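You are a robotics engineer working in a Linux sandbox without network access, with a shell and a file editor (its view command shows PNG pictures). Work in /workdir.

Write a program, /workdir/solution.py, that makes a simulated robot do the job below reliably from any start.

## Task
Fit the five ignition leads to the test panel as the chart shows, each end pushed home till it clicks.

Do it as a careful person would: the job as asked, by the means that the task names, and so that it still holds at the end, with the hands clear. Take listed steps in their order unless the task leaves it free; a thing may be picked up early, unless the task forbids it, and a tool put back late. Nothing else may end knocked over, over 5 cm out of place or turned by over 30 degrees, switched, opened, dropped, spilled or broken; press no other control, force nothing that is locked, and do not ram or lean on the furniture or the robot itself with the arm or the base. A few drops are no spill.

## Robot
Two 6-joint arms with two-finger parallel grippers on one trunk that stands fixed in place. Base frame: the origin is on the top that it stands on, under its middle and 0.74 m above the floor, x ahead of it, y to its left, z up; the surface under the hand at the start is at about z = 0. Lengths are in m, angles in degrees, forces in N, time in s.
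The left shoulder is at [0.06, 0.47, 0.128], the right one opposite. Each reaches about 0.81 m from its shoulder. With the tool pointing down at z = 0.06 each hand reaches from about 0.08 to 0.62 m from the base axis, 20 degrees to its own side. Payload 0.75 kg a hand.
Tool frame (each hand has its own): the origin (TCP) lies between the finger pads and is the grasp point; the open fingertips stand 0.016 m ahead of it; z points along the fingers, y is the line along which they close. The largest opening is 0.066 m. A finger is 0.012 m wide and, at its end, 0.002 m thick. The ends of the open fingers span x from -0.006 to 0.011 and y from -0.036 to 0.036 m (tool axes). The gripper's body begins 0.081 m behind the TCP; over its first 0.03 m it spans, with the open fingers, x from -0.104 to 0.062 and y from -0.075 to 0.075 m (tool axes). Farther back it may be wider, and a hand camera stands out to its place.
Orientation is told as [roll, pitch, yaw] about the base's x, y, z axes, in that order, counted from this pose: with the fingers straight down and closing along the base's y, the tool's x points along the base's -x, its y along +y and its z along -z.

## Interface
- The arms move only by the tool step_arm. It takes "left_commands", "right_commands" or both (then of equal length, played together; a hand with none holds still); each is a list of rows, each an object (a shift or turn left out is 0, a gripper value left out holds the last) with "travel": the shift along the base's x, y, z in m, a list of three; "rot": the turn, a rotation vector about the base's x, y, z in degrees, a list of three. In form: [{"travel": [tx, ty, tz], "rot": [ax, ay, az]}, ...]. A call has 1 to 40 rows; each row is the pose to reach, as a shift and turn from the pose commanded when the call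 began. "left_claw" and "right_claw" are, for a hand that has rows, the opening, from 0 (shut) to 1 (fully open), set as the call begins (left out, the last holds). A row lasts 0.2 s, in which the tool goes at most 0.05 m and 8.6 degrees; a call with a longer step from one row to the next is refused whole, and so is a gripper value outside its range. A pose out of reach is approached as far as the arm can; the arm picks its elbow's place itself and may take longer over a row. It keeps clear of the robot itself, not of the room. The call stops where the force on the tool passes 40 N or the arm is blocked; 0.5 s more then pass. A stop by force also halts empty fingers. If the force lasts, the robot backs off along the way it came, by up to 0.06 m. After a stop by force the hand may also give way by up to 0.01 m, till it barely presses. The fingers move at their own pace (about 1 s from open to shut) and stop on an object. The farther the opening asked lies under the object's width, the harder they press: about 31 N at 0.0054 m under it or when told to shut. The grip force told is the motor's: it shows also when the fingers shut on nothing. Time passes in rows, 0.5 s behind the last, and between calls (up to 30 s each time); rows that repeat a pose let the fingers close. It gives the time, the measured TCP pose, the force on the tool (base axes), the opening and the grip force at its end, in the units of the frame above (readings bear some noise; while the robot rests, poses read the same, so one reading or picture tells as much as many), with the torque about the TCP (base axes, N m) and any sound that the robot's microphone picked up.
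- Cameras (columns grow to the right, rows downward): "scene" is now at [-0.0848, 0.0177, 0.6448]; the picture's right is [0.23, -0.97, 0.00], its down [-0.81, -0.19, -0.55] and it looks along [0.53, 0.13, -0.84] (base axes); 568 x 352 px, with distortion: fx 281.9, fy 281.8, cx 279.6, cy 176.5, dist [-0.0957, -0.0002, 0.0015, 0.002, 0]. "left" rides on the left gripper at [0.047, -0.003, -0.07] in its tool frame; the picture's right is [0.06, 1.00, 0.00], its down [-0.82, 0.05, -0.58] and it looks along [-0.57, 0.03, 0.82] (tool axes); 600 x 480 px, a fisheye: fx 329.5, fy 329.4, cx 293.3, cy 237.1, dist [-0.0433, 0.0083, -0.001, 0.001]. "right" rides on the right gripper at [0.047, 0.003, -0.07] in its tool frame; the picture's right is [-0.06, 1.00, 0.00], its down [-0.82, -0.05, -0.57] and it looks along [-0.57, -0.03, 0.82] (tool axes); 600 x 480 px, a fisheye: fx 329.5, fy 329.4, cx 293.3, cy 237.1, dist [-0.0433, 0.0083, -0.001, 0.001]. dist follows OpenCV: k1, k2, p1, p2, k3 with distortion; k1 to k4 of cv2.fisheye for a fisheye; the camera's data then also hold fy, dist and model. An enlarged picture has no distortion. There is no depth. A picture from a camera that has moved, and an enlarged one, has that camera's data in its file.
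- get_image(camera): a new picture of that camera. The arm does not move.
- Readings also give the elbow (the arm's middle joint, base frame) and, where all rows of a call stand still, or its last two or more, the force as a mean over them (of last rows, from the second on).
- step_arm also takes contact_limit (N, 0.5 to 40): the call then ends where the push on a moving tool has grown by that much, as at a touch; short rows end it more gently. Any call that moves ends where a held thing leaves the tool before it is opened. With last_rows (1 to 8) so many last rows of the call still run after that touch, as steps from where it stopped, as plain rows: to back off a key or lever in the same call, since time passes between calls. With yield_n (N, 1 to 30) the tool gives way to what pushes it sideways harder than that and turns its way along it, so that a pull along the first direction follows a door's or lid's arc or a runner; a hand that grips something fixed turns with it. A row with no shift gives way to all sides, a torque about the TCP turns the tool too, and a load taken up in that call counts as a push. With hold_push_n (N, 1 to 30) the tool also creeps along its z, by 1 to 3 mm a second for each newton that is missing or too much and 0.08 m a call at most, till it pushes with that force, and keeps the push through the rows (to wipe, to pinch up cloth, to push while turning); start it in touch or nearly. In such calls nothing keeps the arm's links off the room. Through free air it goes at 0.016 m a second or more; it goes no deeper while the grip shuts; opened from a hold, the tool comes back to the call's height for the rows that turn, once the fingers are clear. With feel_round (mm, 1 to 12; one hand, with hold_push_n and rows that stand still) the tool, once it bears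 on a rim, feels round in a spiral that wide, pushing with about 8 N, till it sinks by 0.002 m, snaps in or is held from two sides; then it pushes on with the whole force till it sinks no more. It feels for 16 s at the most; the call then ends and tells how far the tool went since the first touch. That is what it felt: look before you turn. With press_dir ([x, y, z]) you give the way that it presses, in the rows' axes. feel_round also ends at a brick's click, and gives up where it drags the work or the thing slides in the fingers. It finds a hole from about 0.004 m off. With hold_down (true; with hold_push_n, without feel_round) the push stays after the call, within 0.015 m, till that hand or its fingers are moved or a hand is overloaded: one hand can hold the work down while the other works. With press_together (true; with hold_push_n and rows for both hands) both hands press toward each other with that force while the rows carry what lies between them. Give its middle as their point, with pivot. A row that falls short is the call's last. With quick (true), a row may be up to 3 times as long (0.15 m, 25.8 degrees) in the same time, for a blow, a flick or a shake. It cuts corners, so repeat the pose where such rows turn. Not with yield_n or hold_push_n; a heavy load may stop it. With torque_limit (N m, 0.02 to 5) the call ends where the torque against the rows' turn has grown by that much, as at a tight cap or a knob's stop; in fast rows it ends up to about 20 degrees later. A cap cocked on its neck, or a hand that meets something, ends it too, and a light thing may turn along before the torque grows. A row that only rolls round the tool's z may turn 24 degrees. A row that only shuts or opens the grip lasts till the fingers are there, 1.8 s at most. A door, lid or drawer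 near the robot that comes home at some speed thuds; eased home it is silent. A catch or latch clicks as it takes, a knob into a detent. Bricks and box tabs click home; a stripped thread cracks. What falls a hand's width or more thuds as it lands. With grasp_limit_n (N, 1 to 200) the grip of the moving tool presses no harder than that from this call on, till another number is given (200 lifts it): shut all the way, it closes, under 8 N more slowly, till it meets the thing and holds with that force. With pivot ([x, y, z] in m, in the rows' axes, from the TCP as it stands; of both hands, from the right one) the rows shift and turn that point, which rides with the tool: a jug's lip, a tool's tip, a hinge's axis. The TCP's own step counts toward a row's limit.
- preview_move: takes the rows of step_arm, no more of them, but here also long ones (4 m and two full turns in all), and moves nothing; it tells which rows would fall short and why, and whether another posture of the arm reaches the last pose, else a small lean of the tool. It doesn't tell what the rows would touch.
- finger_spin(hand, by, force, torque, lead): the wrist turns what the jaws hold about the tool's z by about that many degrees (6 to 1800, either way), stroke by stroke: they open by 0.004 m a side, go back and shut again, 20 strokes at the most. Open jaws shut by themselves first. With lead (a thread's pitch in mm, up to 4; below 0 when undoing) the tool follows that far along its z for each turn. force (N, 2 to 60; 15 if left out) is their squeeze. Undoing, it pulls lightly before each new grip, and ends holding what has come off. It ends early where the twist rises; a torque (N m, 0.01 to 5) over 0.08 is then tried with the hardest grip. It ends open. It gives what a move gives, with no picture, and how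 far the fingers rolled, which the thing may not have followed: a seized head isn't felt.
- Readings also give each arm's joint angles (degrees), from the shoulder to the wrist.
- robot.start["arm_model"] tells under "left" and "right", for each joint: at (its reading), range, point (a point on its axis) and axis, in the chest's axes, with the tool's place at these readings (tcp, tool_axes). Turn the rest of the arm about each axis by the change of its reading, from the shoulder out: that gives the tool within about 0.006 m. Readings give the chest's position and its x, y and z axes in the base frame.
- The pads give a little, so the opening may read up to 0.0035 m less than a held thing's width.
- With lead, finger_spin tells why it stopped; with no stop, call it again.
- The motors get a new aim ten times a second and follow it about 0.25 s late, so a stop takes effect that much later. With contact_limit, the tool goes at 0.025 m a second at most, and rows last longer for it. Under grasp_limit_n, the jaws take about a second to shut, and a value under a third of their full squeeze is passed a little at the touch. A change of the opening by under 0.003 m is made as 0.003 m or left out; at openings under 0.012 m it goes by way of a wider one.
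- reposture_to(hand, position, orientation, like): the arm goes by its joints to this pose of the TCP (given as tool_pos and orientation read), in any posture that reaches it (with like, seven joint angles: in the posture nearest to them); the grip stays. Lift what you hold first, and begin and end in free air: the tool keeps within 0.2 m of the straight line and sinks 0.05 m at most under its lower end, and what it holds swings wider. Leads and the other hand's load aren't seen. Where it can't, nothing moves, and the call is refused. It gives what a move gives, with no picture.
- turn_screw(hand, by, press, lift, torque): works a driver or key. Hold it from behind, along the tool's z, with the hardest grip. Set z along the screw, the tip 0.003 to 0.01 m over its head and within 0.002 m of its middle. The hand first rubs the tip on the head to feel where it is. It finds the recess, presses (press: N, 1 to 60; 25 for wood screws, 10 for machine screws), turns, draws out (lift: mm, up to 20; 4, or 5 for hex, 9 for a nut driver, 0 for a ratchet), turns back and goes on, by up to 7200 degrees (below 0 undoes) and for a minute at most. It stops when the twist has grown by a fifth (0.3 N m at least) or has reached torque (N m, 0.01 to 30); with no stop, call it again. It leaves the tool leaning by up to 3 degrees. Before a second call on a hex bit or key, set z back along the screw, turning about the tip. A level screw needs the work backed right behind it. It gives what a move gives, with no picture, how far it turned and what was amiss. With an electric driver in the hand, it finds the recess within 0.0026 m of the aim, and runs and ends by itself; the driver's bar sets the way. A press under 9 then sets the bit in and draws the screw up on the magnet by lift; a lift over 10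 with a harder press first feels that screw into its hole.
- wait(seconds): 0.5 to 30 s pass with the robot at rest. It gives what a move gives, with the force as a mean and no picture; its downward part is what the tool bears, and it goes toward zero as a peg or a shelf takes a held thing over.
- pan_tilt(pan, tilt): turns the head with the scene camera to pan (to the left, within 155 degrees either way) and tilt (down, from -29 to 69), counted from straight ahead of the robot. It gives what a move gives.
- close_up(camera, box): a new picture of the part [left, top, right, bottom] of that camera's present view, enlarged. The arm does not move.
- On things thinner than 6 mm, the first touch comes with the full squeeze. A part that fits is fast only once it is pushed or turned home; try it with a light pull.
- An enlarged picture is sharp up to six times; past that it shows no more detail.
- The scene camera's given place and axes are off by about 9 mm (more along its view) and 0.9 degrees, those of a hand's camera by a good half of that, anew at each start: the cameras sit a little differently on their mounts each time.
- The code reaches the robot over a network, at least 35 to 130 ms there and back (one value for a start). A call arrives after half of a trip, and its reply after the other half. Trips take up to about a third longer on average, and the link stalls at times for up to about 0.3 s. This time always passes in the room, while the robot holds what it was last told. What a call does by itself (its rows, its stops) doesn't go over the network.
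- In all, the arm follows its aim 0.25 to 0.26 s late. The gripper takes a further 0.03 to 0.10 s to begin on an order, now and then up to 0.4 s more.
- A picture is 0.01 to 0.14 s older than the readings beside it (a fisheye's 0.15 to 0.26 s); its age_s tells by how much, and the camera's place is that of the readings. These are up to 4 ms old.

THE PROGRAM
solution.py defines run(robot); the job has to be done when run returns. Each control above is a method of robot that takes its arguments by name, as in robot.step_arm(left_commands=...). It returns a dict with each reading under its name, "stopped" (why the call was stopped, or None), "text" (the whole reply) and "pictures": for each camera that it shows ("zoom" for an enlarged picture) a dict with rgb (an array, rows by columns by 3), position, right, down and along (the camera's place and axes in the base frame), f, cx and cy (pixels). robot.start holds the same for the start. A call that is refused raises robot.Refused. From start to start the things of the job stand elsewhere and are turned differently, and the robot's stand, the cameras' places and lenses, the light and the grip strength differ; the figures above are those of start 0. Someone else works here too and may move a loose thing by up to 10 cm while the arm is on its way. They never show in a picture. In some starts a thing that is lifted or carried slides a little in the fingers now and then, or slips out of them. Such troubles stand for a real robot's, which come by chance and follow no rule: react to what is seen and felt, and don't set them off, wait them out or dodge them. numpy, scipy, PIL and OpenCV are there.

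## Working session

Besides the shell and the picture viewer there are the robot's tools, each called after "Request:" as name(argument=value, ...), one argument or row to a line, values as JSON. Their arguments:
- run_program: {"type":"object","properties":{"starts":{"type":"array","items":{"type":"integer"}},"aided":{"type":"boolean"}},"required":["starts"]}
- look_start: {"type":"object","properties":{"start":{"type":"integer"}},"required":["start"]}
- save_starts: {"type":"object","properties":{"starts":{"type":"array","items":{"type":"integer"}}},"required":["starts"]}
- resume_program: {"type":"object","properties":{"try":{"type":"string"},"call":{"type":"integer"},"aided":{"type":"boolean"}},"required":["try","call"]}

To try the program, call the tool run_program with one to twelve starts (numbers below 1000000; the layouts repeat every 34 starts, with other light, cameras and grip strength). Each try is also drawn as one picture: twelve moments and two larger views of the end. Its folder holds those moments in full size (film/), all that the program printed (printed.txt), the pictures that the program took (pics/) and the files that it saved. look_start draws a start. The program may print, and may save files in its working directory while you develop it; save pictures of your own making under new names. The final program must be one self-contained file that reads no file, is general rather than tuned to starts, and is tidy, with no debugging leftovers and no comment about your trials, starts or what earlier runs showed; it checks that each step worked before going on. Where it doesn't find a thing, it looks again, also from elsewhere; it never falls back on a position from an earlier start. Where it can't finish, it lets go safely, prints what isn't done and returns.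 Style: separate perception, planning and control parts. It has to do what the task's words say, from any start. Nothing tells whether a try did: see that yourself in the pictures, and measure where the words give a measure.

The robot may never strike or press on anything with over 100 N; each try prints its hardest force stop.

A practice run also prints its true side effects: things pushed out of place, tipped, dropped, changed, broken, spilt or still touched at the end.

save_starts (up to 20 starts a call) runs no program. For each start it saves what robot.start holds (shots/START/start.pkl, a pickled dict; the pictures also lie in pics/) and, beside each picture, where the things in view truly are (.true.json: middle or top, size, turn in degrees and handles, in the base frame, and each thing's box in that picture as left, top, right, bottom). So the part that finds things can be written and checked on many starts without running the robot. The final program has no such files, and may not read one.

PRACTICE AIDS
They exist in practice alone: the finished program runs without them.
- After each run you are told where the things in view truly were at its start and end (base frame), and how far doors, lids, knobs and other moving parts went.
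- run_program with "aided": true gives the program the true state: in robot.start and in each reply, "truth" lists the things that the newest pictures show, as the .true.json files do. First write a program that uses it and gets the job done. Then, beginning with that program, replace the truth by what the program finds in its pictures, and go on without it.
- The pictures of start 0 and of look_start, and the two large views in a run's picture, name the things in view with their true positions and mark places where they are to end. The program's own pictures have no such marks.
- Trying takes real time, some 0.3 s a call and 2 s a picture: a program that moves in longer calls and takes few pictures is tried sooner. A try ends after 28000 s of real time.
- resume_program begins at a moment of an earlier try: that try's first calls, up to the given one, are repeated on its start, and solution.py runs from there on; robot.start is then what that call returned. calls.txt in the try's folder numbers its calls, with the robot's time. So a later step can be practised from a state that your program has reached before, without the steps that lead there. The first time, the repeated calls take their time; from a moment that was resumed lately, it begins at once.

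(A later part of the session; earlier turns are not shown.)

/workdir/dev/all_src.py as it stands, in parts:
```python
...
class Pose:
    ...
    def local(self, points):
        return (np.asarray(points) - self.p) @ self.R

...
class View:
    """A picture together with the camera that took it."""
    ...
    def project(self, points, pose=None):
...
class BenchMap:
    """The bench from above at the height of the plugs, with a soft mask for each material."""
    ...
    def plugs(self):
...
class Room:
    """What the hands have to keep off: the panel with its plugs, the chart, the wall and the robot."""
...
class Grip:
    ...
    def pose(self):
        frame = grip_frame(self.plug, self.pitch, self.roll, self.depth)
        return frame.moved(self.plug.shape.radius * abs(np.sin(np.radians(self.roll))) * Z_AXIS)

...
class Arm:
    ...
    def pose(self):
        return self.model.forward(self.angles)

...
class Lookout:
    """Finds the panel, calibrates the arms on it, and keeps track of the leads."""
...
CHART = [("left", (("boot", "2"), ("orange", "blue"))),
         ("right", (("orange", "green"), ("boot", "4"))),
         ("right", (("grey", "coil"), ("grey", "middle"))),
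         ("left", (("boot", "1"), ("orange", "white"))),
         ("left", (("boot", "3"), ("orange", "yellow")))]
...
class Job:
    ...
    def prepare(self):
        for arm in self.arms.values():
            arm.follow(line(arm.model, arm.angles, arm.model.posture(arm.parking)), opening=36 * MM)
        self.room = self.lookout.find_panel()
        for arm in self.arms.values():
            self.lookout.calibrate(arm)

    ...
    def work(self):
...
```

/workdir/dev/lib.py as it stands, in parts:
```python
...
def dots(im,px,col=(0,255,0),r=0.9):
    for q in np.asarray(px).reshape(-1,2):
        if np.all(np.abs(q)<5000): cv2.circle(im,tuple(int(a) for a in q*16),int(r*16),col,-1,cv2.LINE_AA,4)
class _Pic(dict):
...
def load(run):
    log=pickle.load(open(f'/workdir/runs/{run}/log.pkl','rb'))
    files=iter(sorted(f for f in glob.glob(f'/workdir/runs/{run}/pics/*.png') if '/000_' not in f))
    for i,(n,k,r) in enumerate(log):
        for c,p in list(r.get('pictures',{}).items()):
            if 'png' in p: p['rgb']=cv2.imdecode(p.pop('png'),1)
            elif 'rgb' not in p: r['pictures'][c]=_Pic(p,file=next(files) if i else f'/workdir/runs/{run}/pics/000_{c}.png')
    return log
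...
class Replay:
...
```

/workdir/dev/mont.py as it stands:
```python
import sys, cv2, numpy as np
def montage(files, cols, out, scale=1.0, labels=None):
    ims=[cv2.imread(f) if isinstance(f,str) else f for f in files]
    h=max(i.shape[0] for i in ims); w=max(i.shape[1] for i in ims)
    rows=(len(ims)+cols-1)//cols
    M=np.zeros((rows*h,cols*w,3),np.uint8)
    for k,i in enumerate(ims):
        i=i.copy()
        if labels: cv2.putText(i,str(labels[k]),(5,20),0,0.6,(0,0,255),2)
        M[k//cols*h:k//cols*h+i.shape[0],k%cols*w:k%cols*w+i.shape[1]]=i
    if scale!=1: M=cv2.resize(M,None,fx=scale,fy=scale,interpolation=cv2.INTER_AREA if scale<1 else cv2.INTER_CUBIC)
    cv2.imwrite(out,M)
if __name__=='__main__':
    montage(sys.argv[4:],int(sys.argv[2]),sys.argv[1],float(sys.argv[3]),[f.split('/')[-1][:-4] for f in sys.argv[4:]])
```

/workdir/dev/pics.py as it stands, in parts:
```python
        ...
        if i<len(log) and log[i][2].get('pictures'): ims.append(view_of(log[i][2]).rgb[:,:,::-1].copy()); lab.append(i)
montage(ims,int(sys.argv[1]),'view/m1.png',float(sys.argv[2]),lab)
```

View /workdir/view/m1.png

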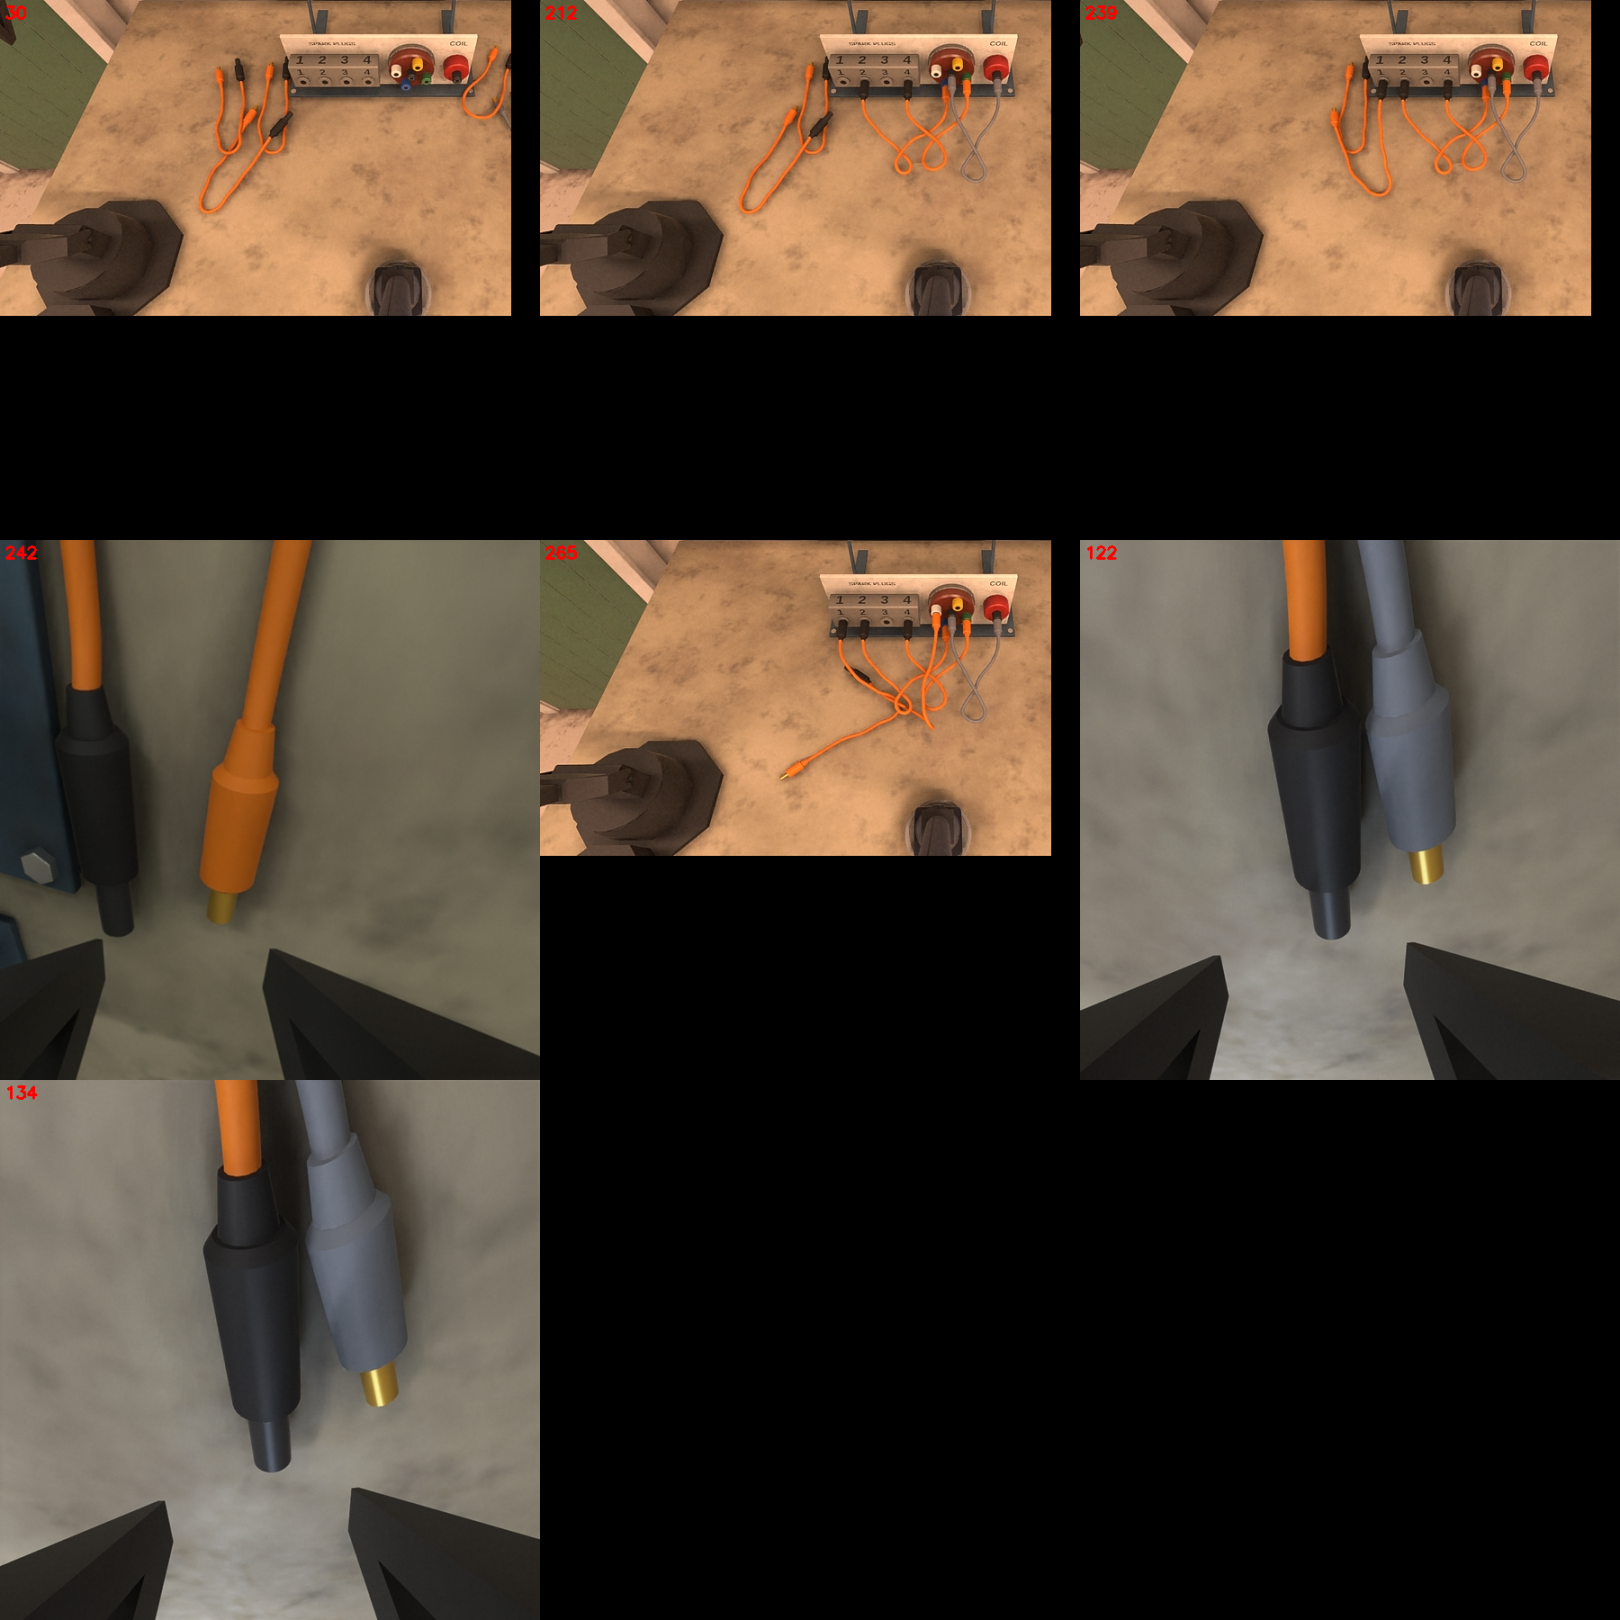

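```bash
cd /workdir && cp -r src dev/src028 && cat > dev/dump.py <<'EOF'
import sys; sys.path.insert(0,'/workdir/dev')
from lib import *
import lib
lib.note=lambda *a:None
# replays runs and saves every survey's pictures, for work on the survey without the robot
os.makedirs('/workdir/dev/sv',exist_ok=True)
_bp=Lookout.bench_pictures
for run in sys.argv[1:]:
    R=Replay(run); job=Job(R)
    def bp(self,arm,look):
        P=_bp(self,arm,look)
        pickle.dump(dict(pics=[({k:v for k,v in dict(v.picture).items() if k!='rgb'},v.pose.p,v.pose.R,cv2.imencode('.png',h)[1]) for v,h in P],panel=(self.room.panel.p,self.room.panel.R),plugged=dict(self.room.plugged),look=look),open(f'/workdir/dev/sv/{run}_{R.i:03d}.pkl','wb'))
        return P
    Lookout.bench_pictures=bp
    try: job.prepare(); job.work()
    except (Done,Setback) as e: print(e)
    print(run,R.i,len(R.log))
EOF
cat > dev/svlib.py <<'EOF'
import sys; sys.path.insert(0,'/workdir/dev')
from lib import *
import lib
def load_sv(name):
    d=pickle.load(open(f'/workdir/dev/sv/{name}.pkl','rb'))
    P=[(View(lib._Pic(pic),Pose(p,R)),cv2.imdecode(h,0)) for pic,p,R,h in d['pics']]
    room=Room(Pose(*d['panel'])); room.plugged=d['plugged']
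    return P,room,d['look']
def half_of(room): return [a[1] for _,e in CHART for a,b in (e,e[::-1]) if a[1] in room.plugged and b[1] not in room.plugged]
EOF
(python dev/dump.py 028_start36 028_start46 028_start59 028_start35 028_start40 028_start42 > /tmp/d1.txt 2>&1 &) ; python dev/dump.py 028_start49 028_start39 028_start44 028_start45 028_start48 028_start55; sleep 20; cat /tmp/d1.txt; ls dev/sv | wc -l
```

```text
Still running in the background as job /tmp/bash_jobs.1000/c86953ba64b5 (pid 6878).
```

```bash
cd /workdir && cat /tmp/d1.txt; cat /tmp/bash_jobs.1000/c86953ba64b5/stdout; ls dev/sv | wc -l; top -bn1 | head -12 | tail -6
```

```text
148
  PID USER      PR  NI    VIRT    RES    SHR S  %CPU  %MEM     TIME+ COMMAND
 6885 agent     20   0  759116 260636  58872 R 102.1   6.4   4:55.69 python3.13
 6884 agent     20   0  738384 241060  58948 R  53.5   5.9   4:58.06 python3.13
    1 root      10 -10   65696  13944  10196 S   0.0   0.3   1:28.60 process_a+
    2 root      20   0       0      0      0 S   0.0   0.0   0:00.00 kthreadd
    3 root      20   0       0      0      0 S   0.0   0.0   0:00.00 pool_work+
```

```bash
cd /workdir && cat /tmp/d1.txt /tmp/bash_jobs.1000/c86953ba64b5/stdout | grep 028; cat > dev/svshow.py <<'EOF'
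from svlib import *
# svshow.py cols name... : the bench maps' plugs drawn into the first (or left) picture, cropped
ims=[];lab=[]
for name in sys.argv[2:]:
    k=0
    if name.endswith('r'): name,k=name[:-1],-1
    P,room,look=load_sv('028_start'+name if len(name)<8 else name); B=BenchMap(P); plugs=B.plugs()
    v,h=P[k]; im=v.rgb[:,:,::-1].copy(); im[h>0]=im[h>0]//4*3
    for p in plugs: dots(im,v.project(np.linspace(p.tip,p.rear,8)),{'boot':(0,0,255),'orange':(0,255,0),'grey':(255,255,0)}[p.kind],0.8)
    if not (look and k==0): im=cv2.resize(im[0:290,110:560] if k==0 else im[0:290,0:450],None,fx=1.3,fy=1.3,interpolation=cv2.INTER_CUBIC)
    else: im=cv2.resize(im[:387],(585,377))
    ims.append(im); lab.append(name[-6:])
    print(name,[(p.kind[0],*np.round(room.panel.local(p.tip)[:2]*1000).astype(int).tolist()) for p in plugs])
montage(ims,int(sys.argv[1]),'view/m1.png',1.0,lab)
EOF
cd dev && sed -i "s#'view/m1.png'#'/workdir/view/m1.png'#" svshow.py && python svshow.py 3 36_240 59_305 59_325 59_353 59_377 59_403 59_427 59_456 59_480 59_511 49_283 49_349
```

```text
028_start49 462 463
028_start39 420 421
028_start44 387 388
028_start45 318 319
028_start48 325 326
028_start55 352 353
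36_240 [('o', 110, 306), ('o', -14, 322), ('o', -53, 309)]
59_305 [('o', 164, 303)]
59_325 [('b', 13, 354), ('o', -79, 536)]
59_353 [('o', -119, 259)]
59_377 [('o', -59, 395), ('b', -76, 519)]
59_403 [('b', -171, 179)]
59_427 [('b', -114, 423), ('o', -77, 506)]
59_456 [('b', -122, 237)]
59_480 [('b', -88, 328), ('o', -64, 524)]
59_511 [('b', -98, 219)]
49_283 [('b', 56, 349), ('o', 22, 311)]
49_349 [('o', -76, 475), ('b', -85, 527)]
```

View /workdir/view/m1.png

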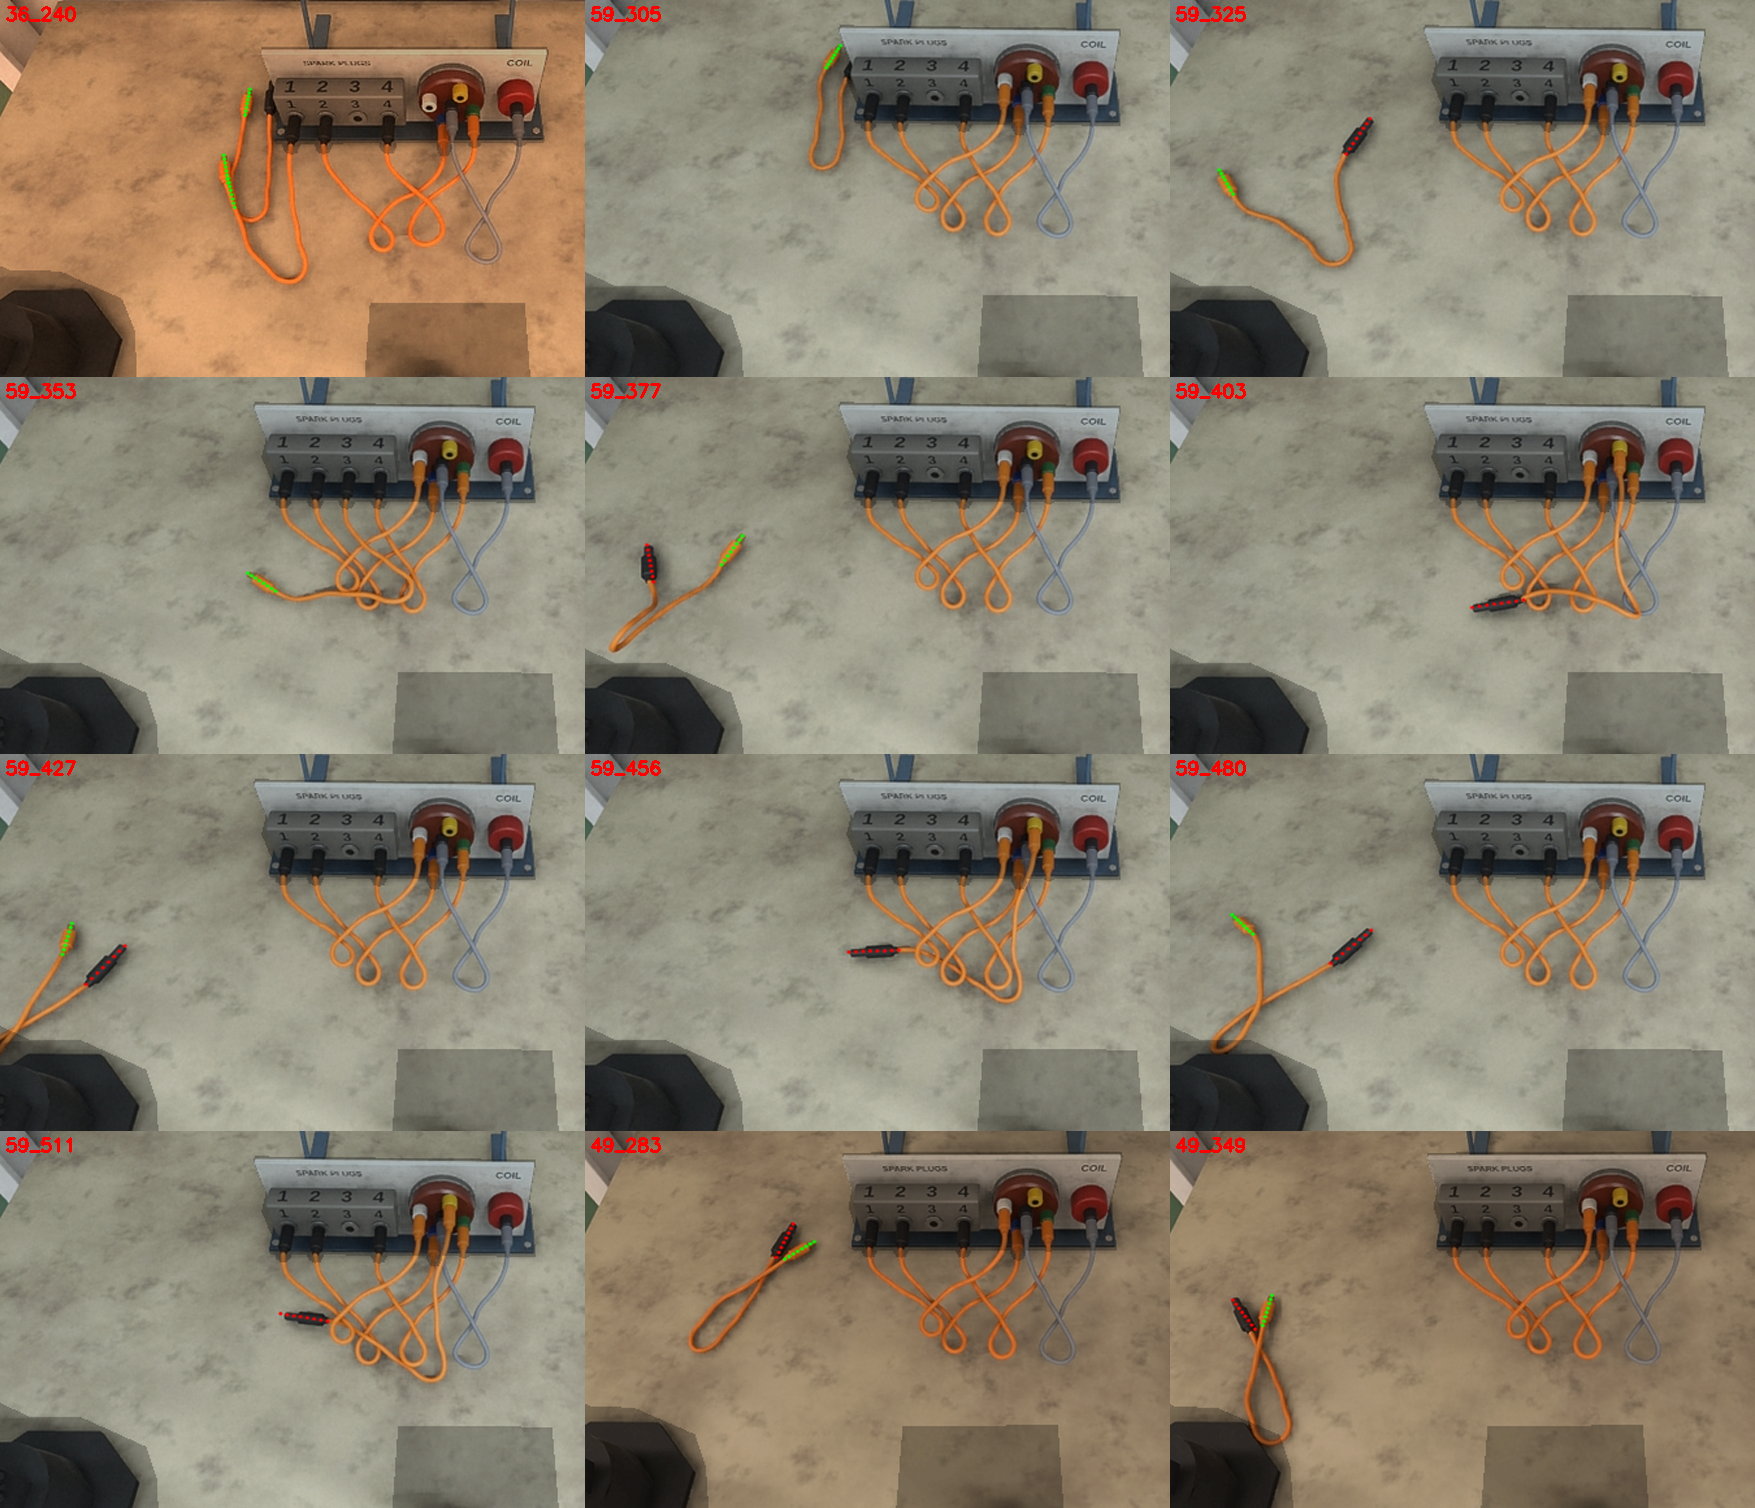

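```bash
cd /workdir && wc -l src/*.py && cat src/a_geometry.py src/b_parts.py
```

```text
   153 src/a_geometry.py
   108 src/b_parts.py
    75 src/bb_kinematics.py
   243 src/c_panel.py
   367 src/d_leads.py
   357 src/f_planning.py
   248 src/g_control.py
   211 src/h_look.py
   359 src/i_task.py
  2121 total
"""Fit the five ignition leads to the test panel."""

import itertools
from dataclasses import dataclass, replace

import cv2
import numpy as np
from scipy import ndimage
from scipy.optimize import least_squares
from scipy.spatial.distance import cdist
from scipy.spatial.transform import Rotation

# ======================================================================================
# Geometry
# ======================================================================================

MM = 1e-3
X_AXIS, Y_AXIS, Z_AXIS = np.eye(3)
TOOL_DOWN = np.diag([-1.0, 1.0, -1.0])


def unit(v):
    return v / np.linalg.norm(v, axis=-1, keepdims=True)


def norm(v):
    return float(np.linalg.norm(v))


def ramp(x, low, high):
    return np.clip((x - low) / (high - low), 0, 1)


def grid(*spans):
    """All sums of steps along some directions; each span is (direction, half width, step)."""
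    lines = [np.arange(-round(half / step), round(half / step) + 1)[:, None] * step * direction
             for direction, half, step in spans]
    return np.array([sum(steps) for steps in itertools.product(*lines)])


BALL = unit(grid((X_AXIS, 1, 1), (Y_AXIS, 1, 1), (Z_AXIS, 1, 1)) + 1e-9)


def turn(rotvec):
    """Rotation matrix of a rotation vector in radians."""
    return cv2.Rodrigues(np.asarray(rotvec, float))[0]


def rotvec(matrix):
    return Rotation.from_matrix(matrix).as_rotvec()


def heading(yaw):
    """Level unit vector for a yaw in degrees."""
    return np.array([np.cos(np.radians(yaw)), np.sin(np.radians(yaw)), 0.0])


def yaw_of(v):
    return float(np.degrees(np.arctan2(v[1], v[0])))


def wrap(degrees):
    return (degrees + 180.0) % 360.0 - 180.0


def align(a, b):
    """Smallest rotation that takes direction a to direction b."""
    axis = np.cross(a, b)
    return turn(axis / max(norm(axis), 1e-12) * np.arctan2(norm(axis), a @ b))


def tool_axes(yaw, pitch, roll=0.0):
    """Fingers leaning forward by pitch, rolled about the level direction of yaw."""
    return Rotation.from_euler("ZXY", [yaw, roll, -pitch], degrees=True).as_matrix() @ TOOL_DOWN


@dataclass(frozen=True, eq=False)
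class Pose:
    p: np.ndarray
    R: np.ndarray

    def __matmul__(self, other):
        return Pose(self.p + self.R @ other.p, self.R @ other.R)

    def inverse(self):
        return Pose(-self.R.T @ self.p, self.R.T)

    def apply(self, points):
        return np.asarray(points) @ self.R.T + self.p

    def local(self, points):
        return (np.asarray(points) - self.p) @ self.R

    def moved(self, shift, spin=(0.0, 0.0, 0.0)):
        """Shifted, and turned about its own origin, along the parent's axes."""
        return Pose(self.p + shift, turn(spin) @ self.R)

    def to(self, other):
        """Shift and rotation vector that lead to the other pose."""
        return np.r_[other.p - self.p, rotvec(other.R @ self.R.T)]


class View:
    """A picture together with the camera that took it."""

    def __init__(self, picture, pose=None):
        self.picture = picture
        self.rgb = np.asarray(picture["rgb"])
        axes = np.stack([picture["right"], picture["down"], picture["along"]], 1)
        self.pose = pose or Pose(np.array(picture["position"], float),
                                 Rotation.from_matrix(axes).as_matrix())
        self.f = np.array([picture["f"], picture.get("fy", picture["f"])])
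        self.centre = np.array([picture["cx"], picture["cy"]])
        self.model = picture.get("model")
        self.dist = np.array(picture.get("dist", ()), float)
        self.size = np.array(self.rgb.shape[1::-1])

    def at(self, pose):
        return View(self.picture, pose)

    def project(self, points, pose=None):
        q = (pose or self.pose).local(points)
        n = q[..., :2] / np.maximum(q[..., 2:], 1e-4)
        r2 = np.sum(n * n, -1, keepdims=True)
        if self.model == "fisheye":
            r = np.sqrt(r2) + 1e-12
            t = np.arctan(r)
            n = n / r * t * np.polyval(np.r_[self.dist[::-1], 1.0], t * t)
        elif self.model:
            k1, k2, p1, p2, k3 = self.dist
            x, y, s = n[..., :1], n[..., 1:], np.minimum(r2, 2.5)
            n = n * (1 + k1 * s + k2 * s ** 2 + k3 * s ** 3) + np.concatenate(
                [2 * p1 * x * y + p2 * (r2 + 2 * x * x), p1 * (r2 + 2 * y * y) + 2 * p2 * x * y], -1)
        return n * self.f + self.centre

    def rays(self, pixels):
        n = (np.atleast_2d(pixels).astype(float) - self.centre) / self.f
        if self.model:
            undistort = cv2.fisheye.undistortPoints if self.model == "fisheye" else cv2.undistortPoints
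            n = undistort(n.reshape(-1, 1, 2), np.eye(3), self.dist)[:, 0]
        return unit(np.c_[n, np.ones(len(n))]) @ self.pose.R.T

    def on_level(self, pixels, z):
        rays = self.rays(pixels)
        return self.pose.p + rays * ((z - self.pose.p[2]) / rays[:, 2:])

    def shows(self, pixels, margin=2.0):
        return np.all((pixels >= margin) & (pixels <= self.size - 1 - margin), -1)

    def pixels_per_metre(self, point):
        return self.f[0] / max(self.pose.local(point)[2], 0.02)


# ======================================================================================
# The parts: their shapes, and what the chart asks for
# ======================================================================================


def tower(angle):
    return 0.0, 31 * np.cos(np.radians(angle)), 31 * np.sin(np.radians(angle))


# Panel frame: origin on the bench under the mouth of the middle tower, x into the sockets.
CAP_HEIGHT = 80 * MM
SOCKETS = {name: np.array(place) * MM + CAP_HEIGHT * Z_AXIS for name, place in {
    "1": (4, 210, -16), "2": (4, 168, -16), "3": (4, 126, -16), "4": (4, 84, -16),
    "white": tower(20), "yellow": tower(110), "green": tower(200), "blue": tower(290),
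    "middle": (0, 0, 0), "coil": (0, -88, -8)}.items()}


# Solid parts of the panel and of what stands round it: x, y and z from and to.
PANEL_BOXES = np.array([
    (13, 103, -135, 254, 0, 7),         # foot plate
    (4, 44, 60, 236, 42, 97),           # block with the spark plugs
    (0, 44, -45, 45, 35, 125),          # distributor cap
    (0, 44, -112, -64, 48, 96),         # coil
    (42, 50, -119, 238, 0, 147),        # board
    (100, 275, 196, 224, 0, 120),       # legs of the chart
    (100, 275, -106, -78, 0, 120),
    (186, 275, -156, 274, 113, 600),    # chart
    (312, 500, -900, 900, 0, 900),      # wall
]).reshape(-1, 3, 2) * MM
BENCH_SIDES = -500 * MM, 660 * MM


def hole_radius(name):
    return (5.6 if name.isdigit() else 4.15) * MM


@dataclass(frozen=True, eq=False)
class PlugShape:
    """A turned part: (distance from the tip, radius), ending in a stub of its cable."""
    profile: np.ndarray
    nose: float
    shoulder: float
    length: float
    radius: float
    nose_radius: float


def plug_shape(nose, nose_radius, shoulder, radius, neck):
    length = shoulder + 10
    profile = [(0, nose_radius - 0.8), (0.8, nose_radius), (nose, nose_radius), (nose, radius - 0.6),
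               (nose + 0.6, radius), (shoulder, radius), (shoulder + neck, 5.4), (length, 4), (length, 3),
               (length + 12, 3)]
    return PlugShape(np.array(profile) * MM, *np.array([nose, shoulder, length, radius, nose_radius]) * MM)


SHAPES = {"boot": plug_shape(22, 5.4, 56, 8.5, 3),
          "orange": plug_shape(14, 4.0, 40, 7.5, 2),
          "grey": plug_shape(14, 4.0, 40, 7.5, 2)}

# Outline of the +y fingertip as the hand camera sees it (tool frame, y from the pad).
FINGER_OUTLINE = np.array([(14.3, 14.4, -12.0), (9.1, 1.45, 15.9), (9.1, -0.1, 15.9),
                           (-0.9, -0.1, 16.0), (-11.3, 2.8, -12.5)]) * MM
FULL_OPENING = 66 * MM
CABLE_LENGTH = 385 * MM


def finger_corners(opening, z):
    """Corners of the two fingers' cross-sections at a tool-frame z."""
    back = 16 * MM - z
    x = -0.9 * MM - min(0.365 * back, 18 * MM), 9.1 * MM + min(0.186 * back, 10 * MM)
    y = opening / 2, opening / 2 + 1.5 * MM + min(0.46 * back, 22 * MM)
    return np.array([[(a, side * b, z) for a in x for b in y] for side in (-1, 1)])


@dataclass(frozen=True, eq=False)
class Plug:
    """One end of a lead: its tip, and the direction in which that points."""
    kind: str
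    tip: np.ndarray
    axis: np.ndarray

    @property
    def shape(self):
        return SHAPES[self.kind]

    @property
    def middle(self):
        return self.at((self.shape.nose + self.shape.shoulder) / 2)

    @property
    def rear(self):
        return self.at(self.shape.length)

    def at(self, depth):
        return self.tip - depth * self.axis

    def seen_from(self, frame):
        return self.carried_by(frame.inverse())

    def carried_by(self, frame):
        return Plug(self.kind, frame.apply(self.tip), frame.R @ self.axis)

    def moved(self, shift, spin):
        """Shifted, and turned about the middle of its body."""
        R = turn(spin)
        return Plug(self.kind, self.middle + shift + R @ (self.tip - self.middle), R @ self.axis)
```

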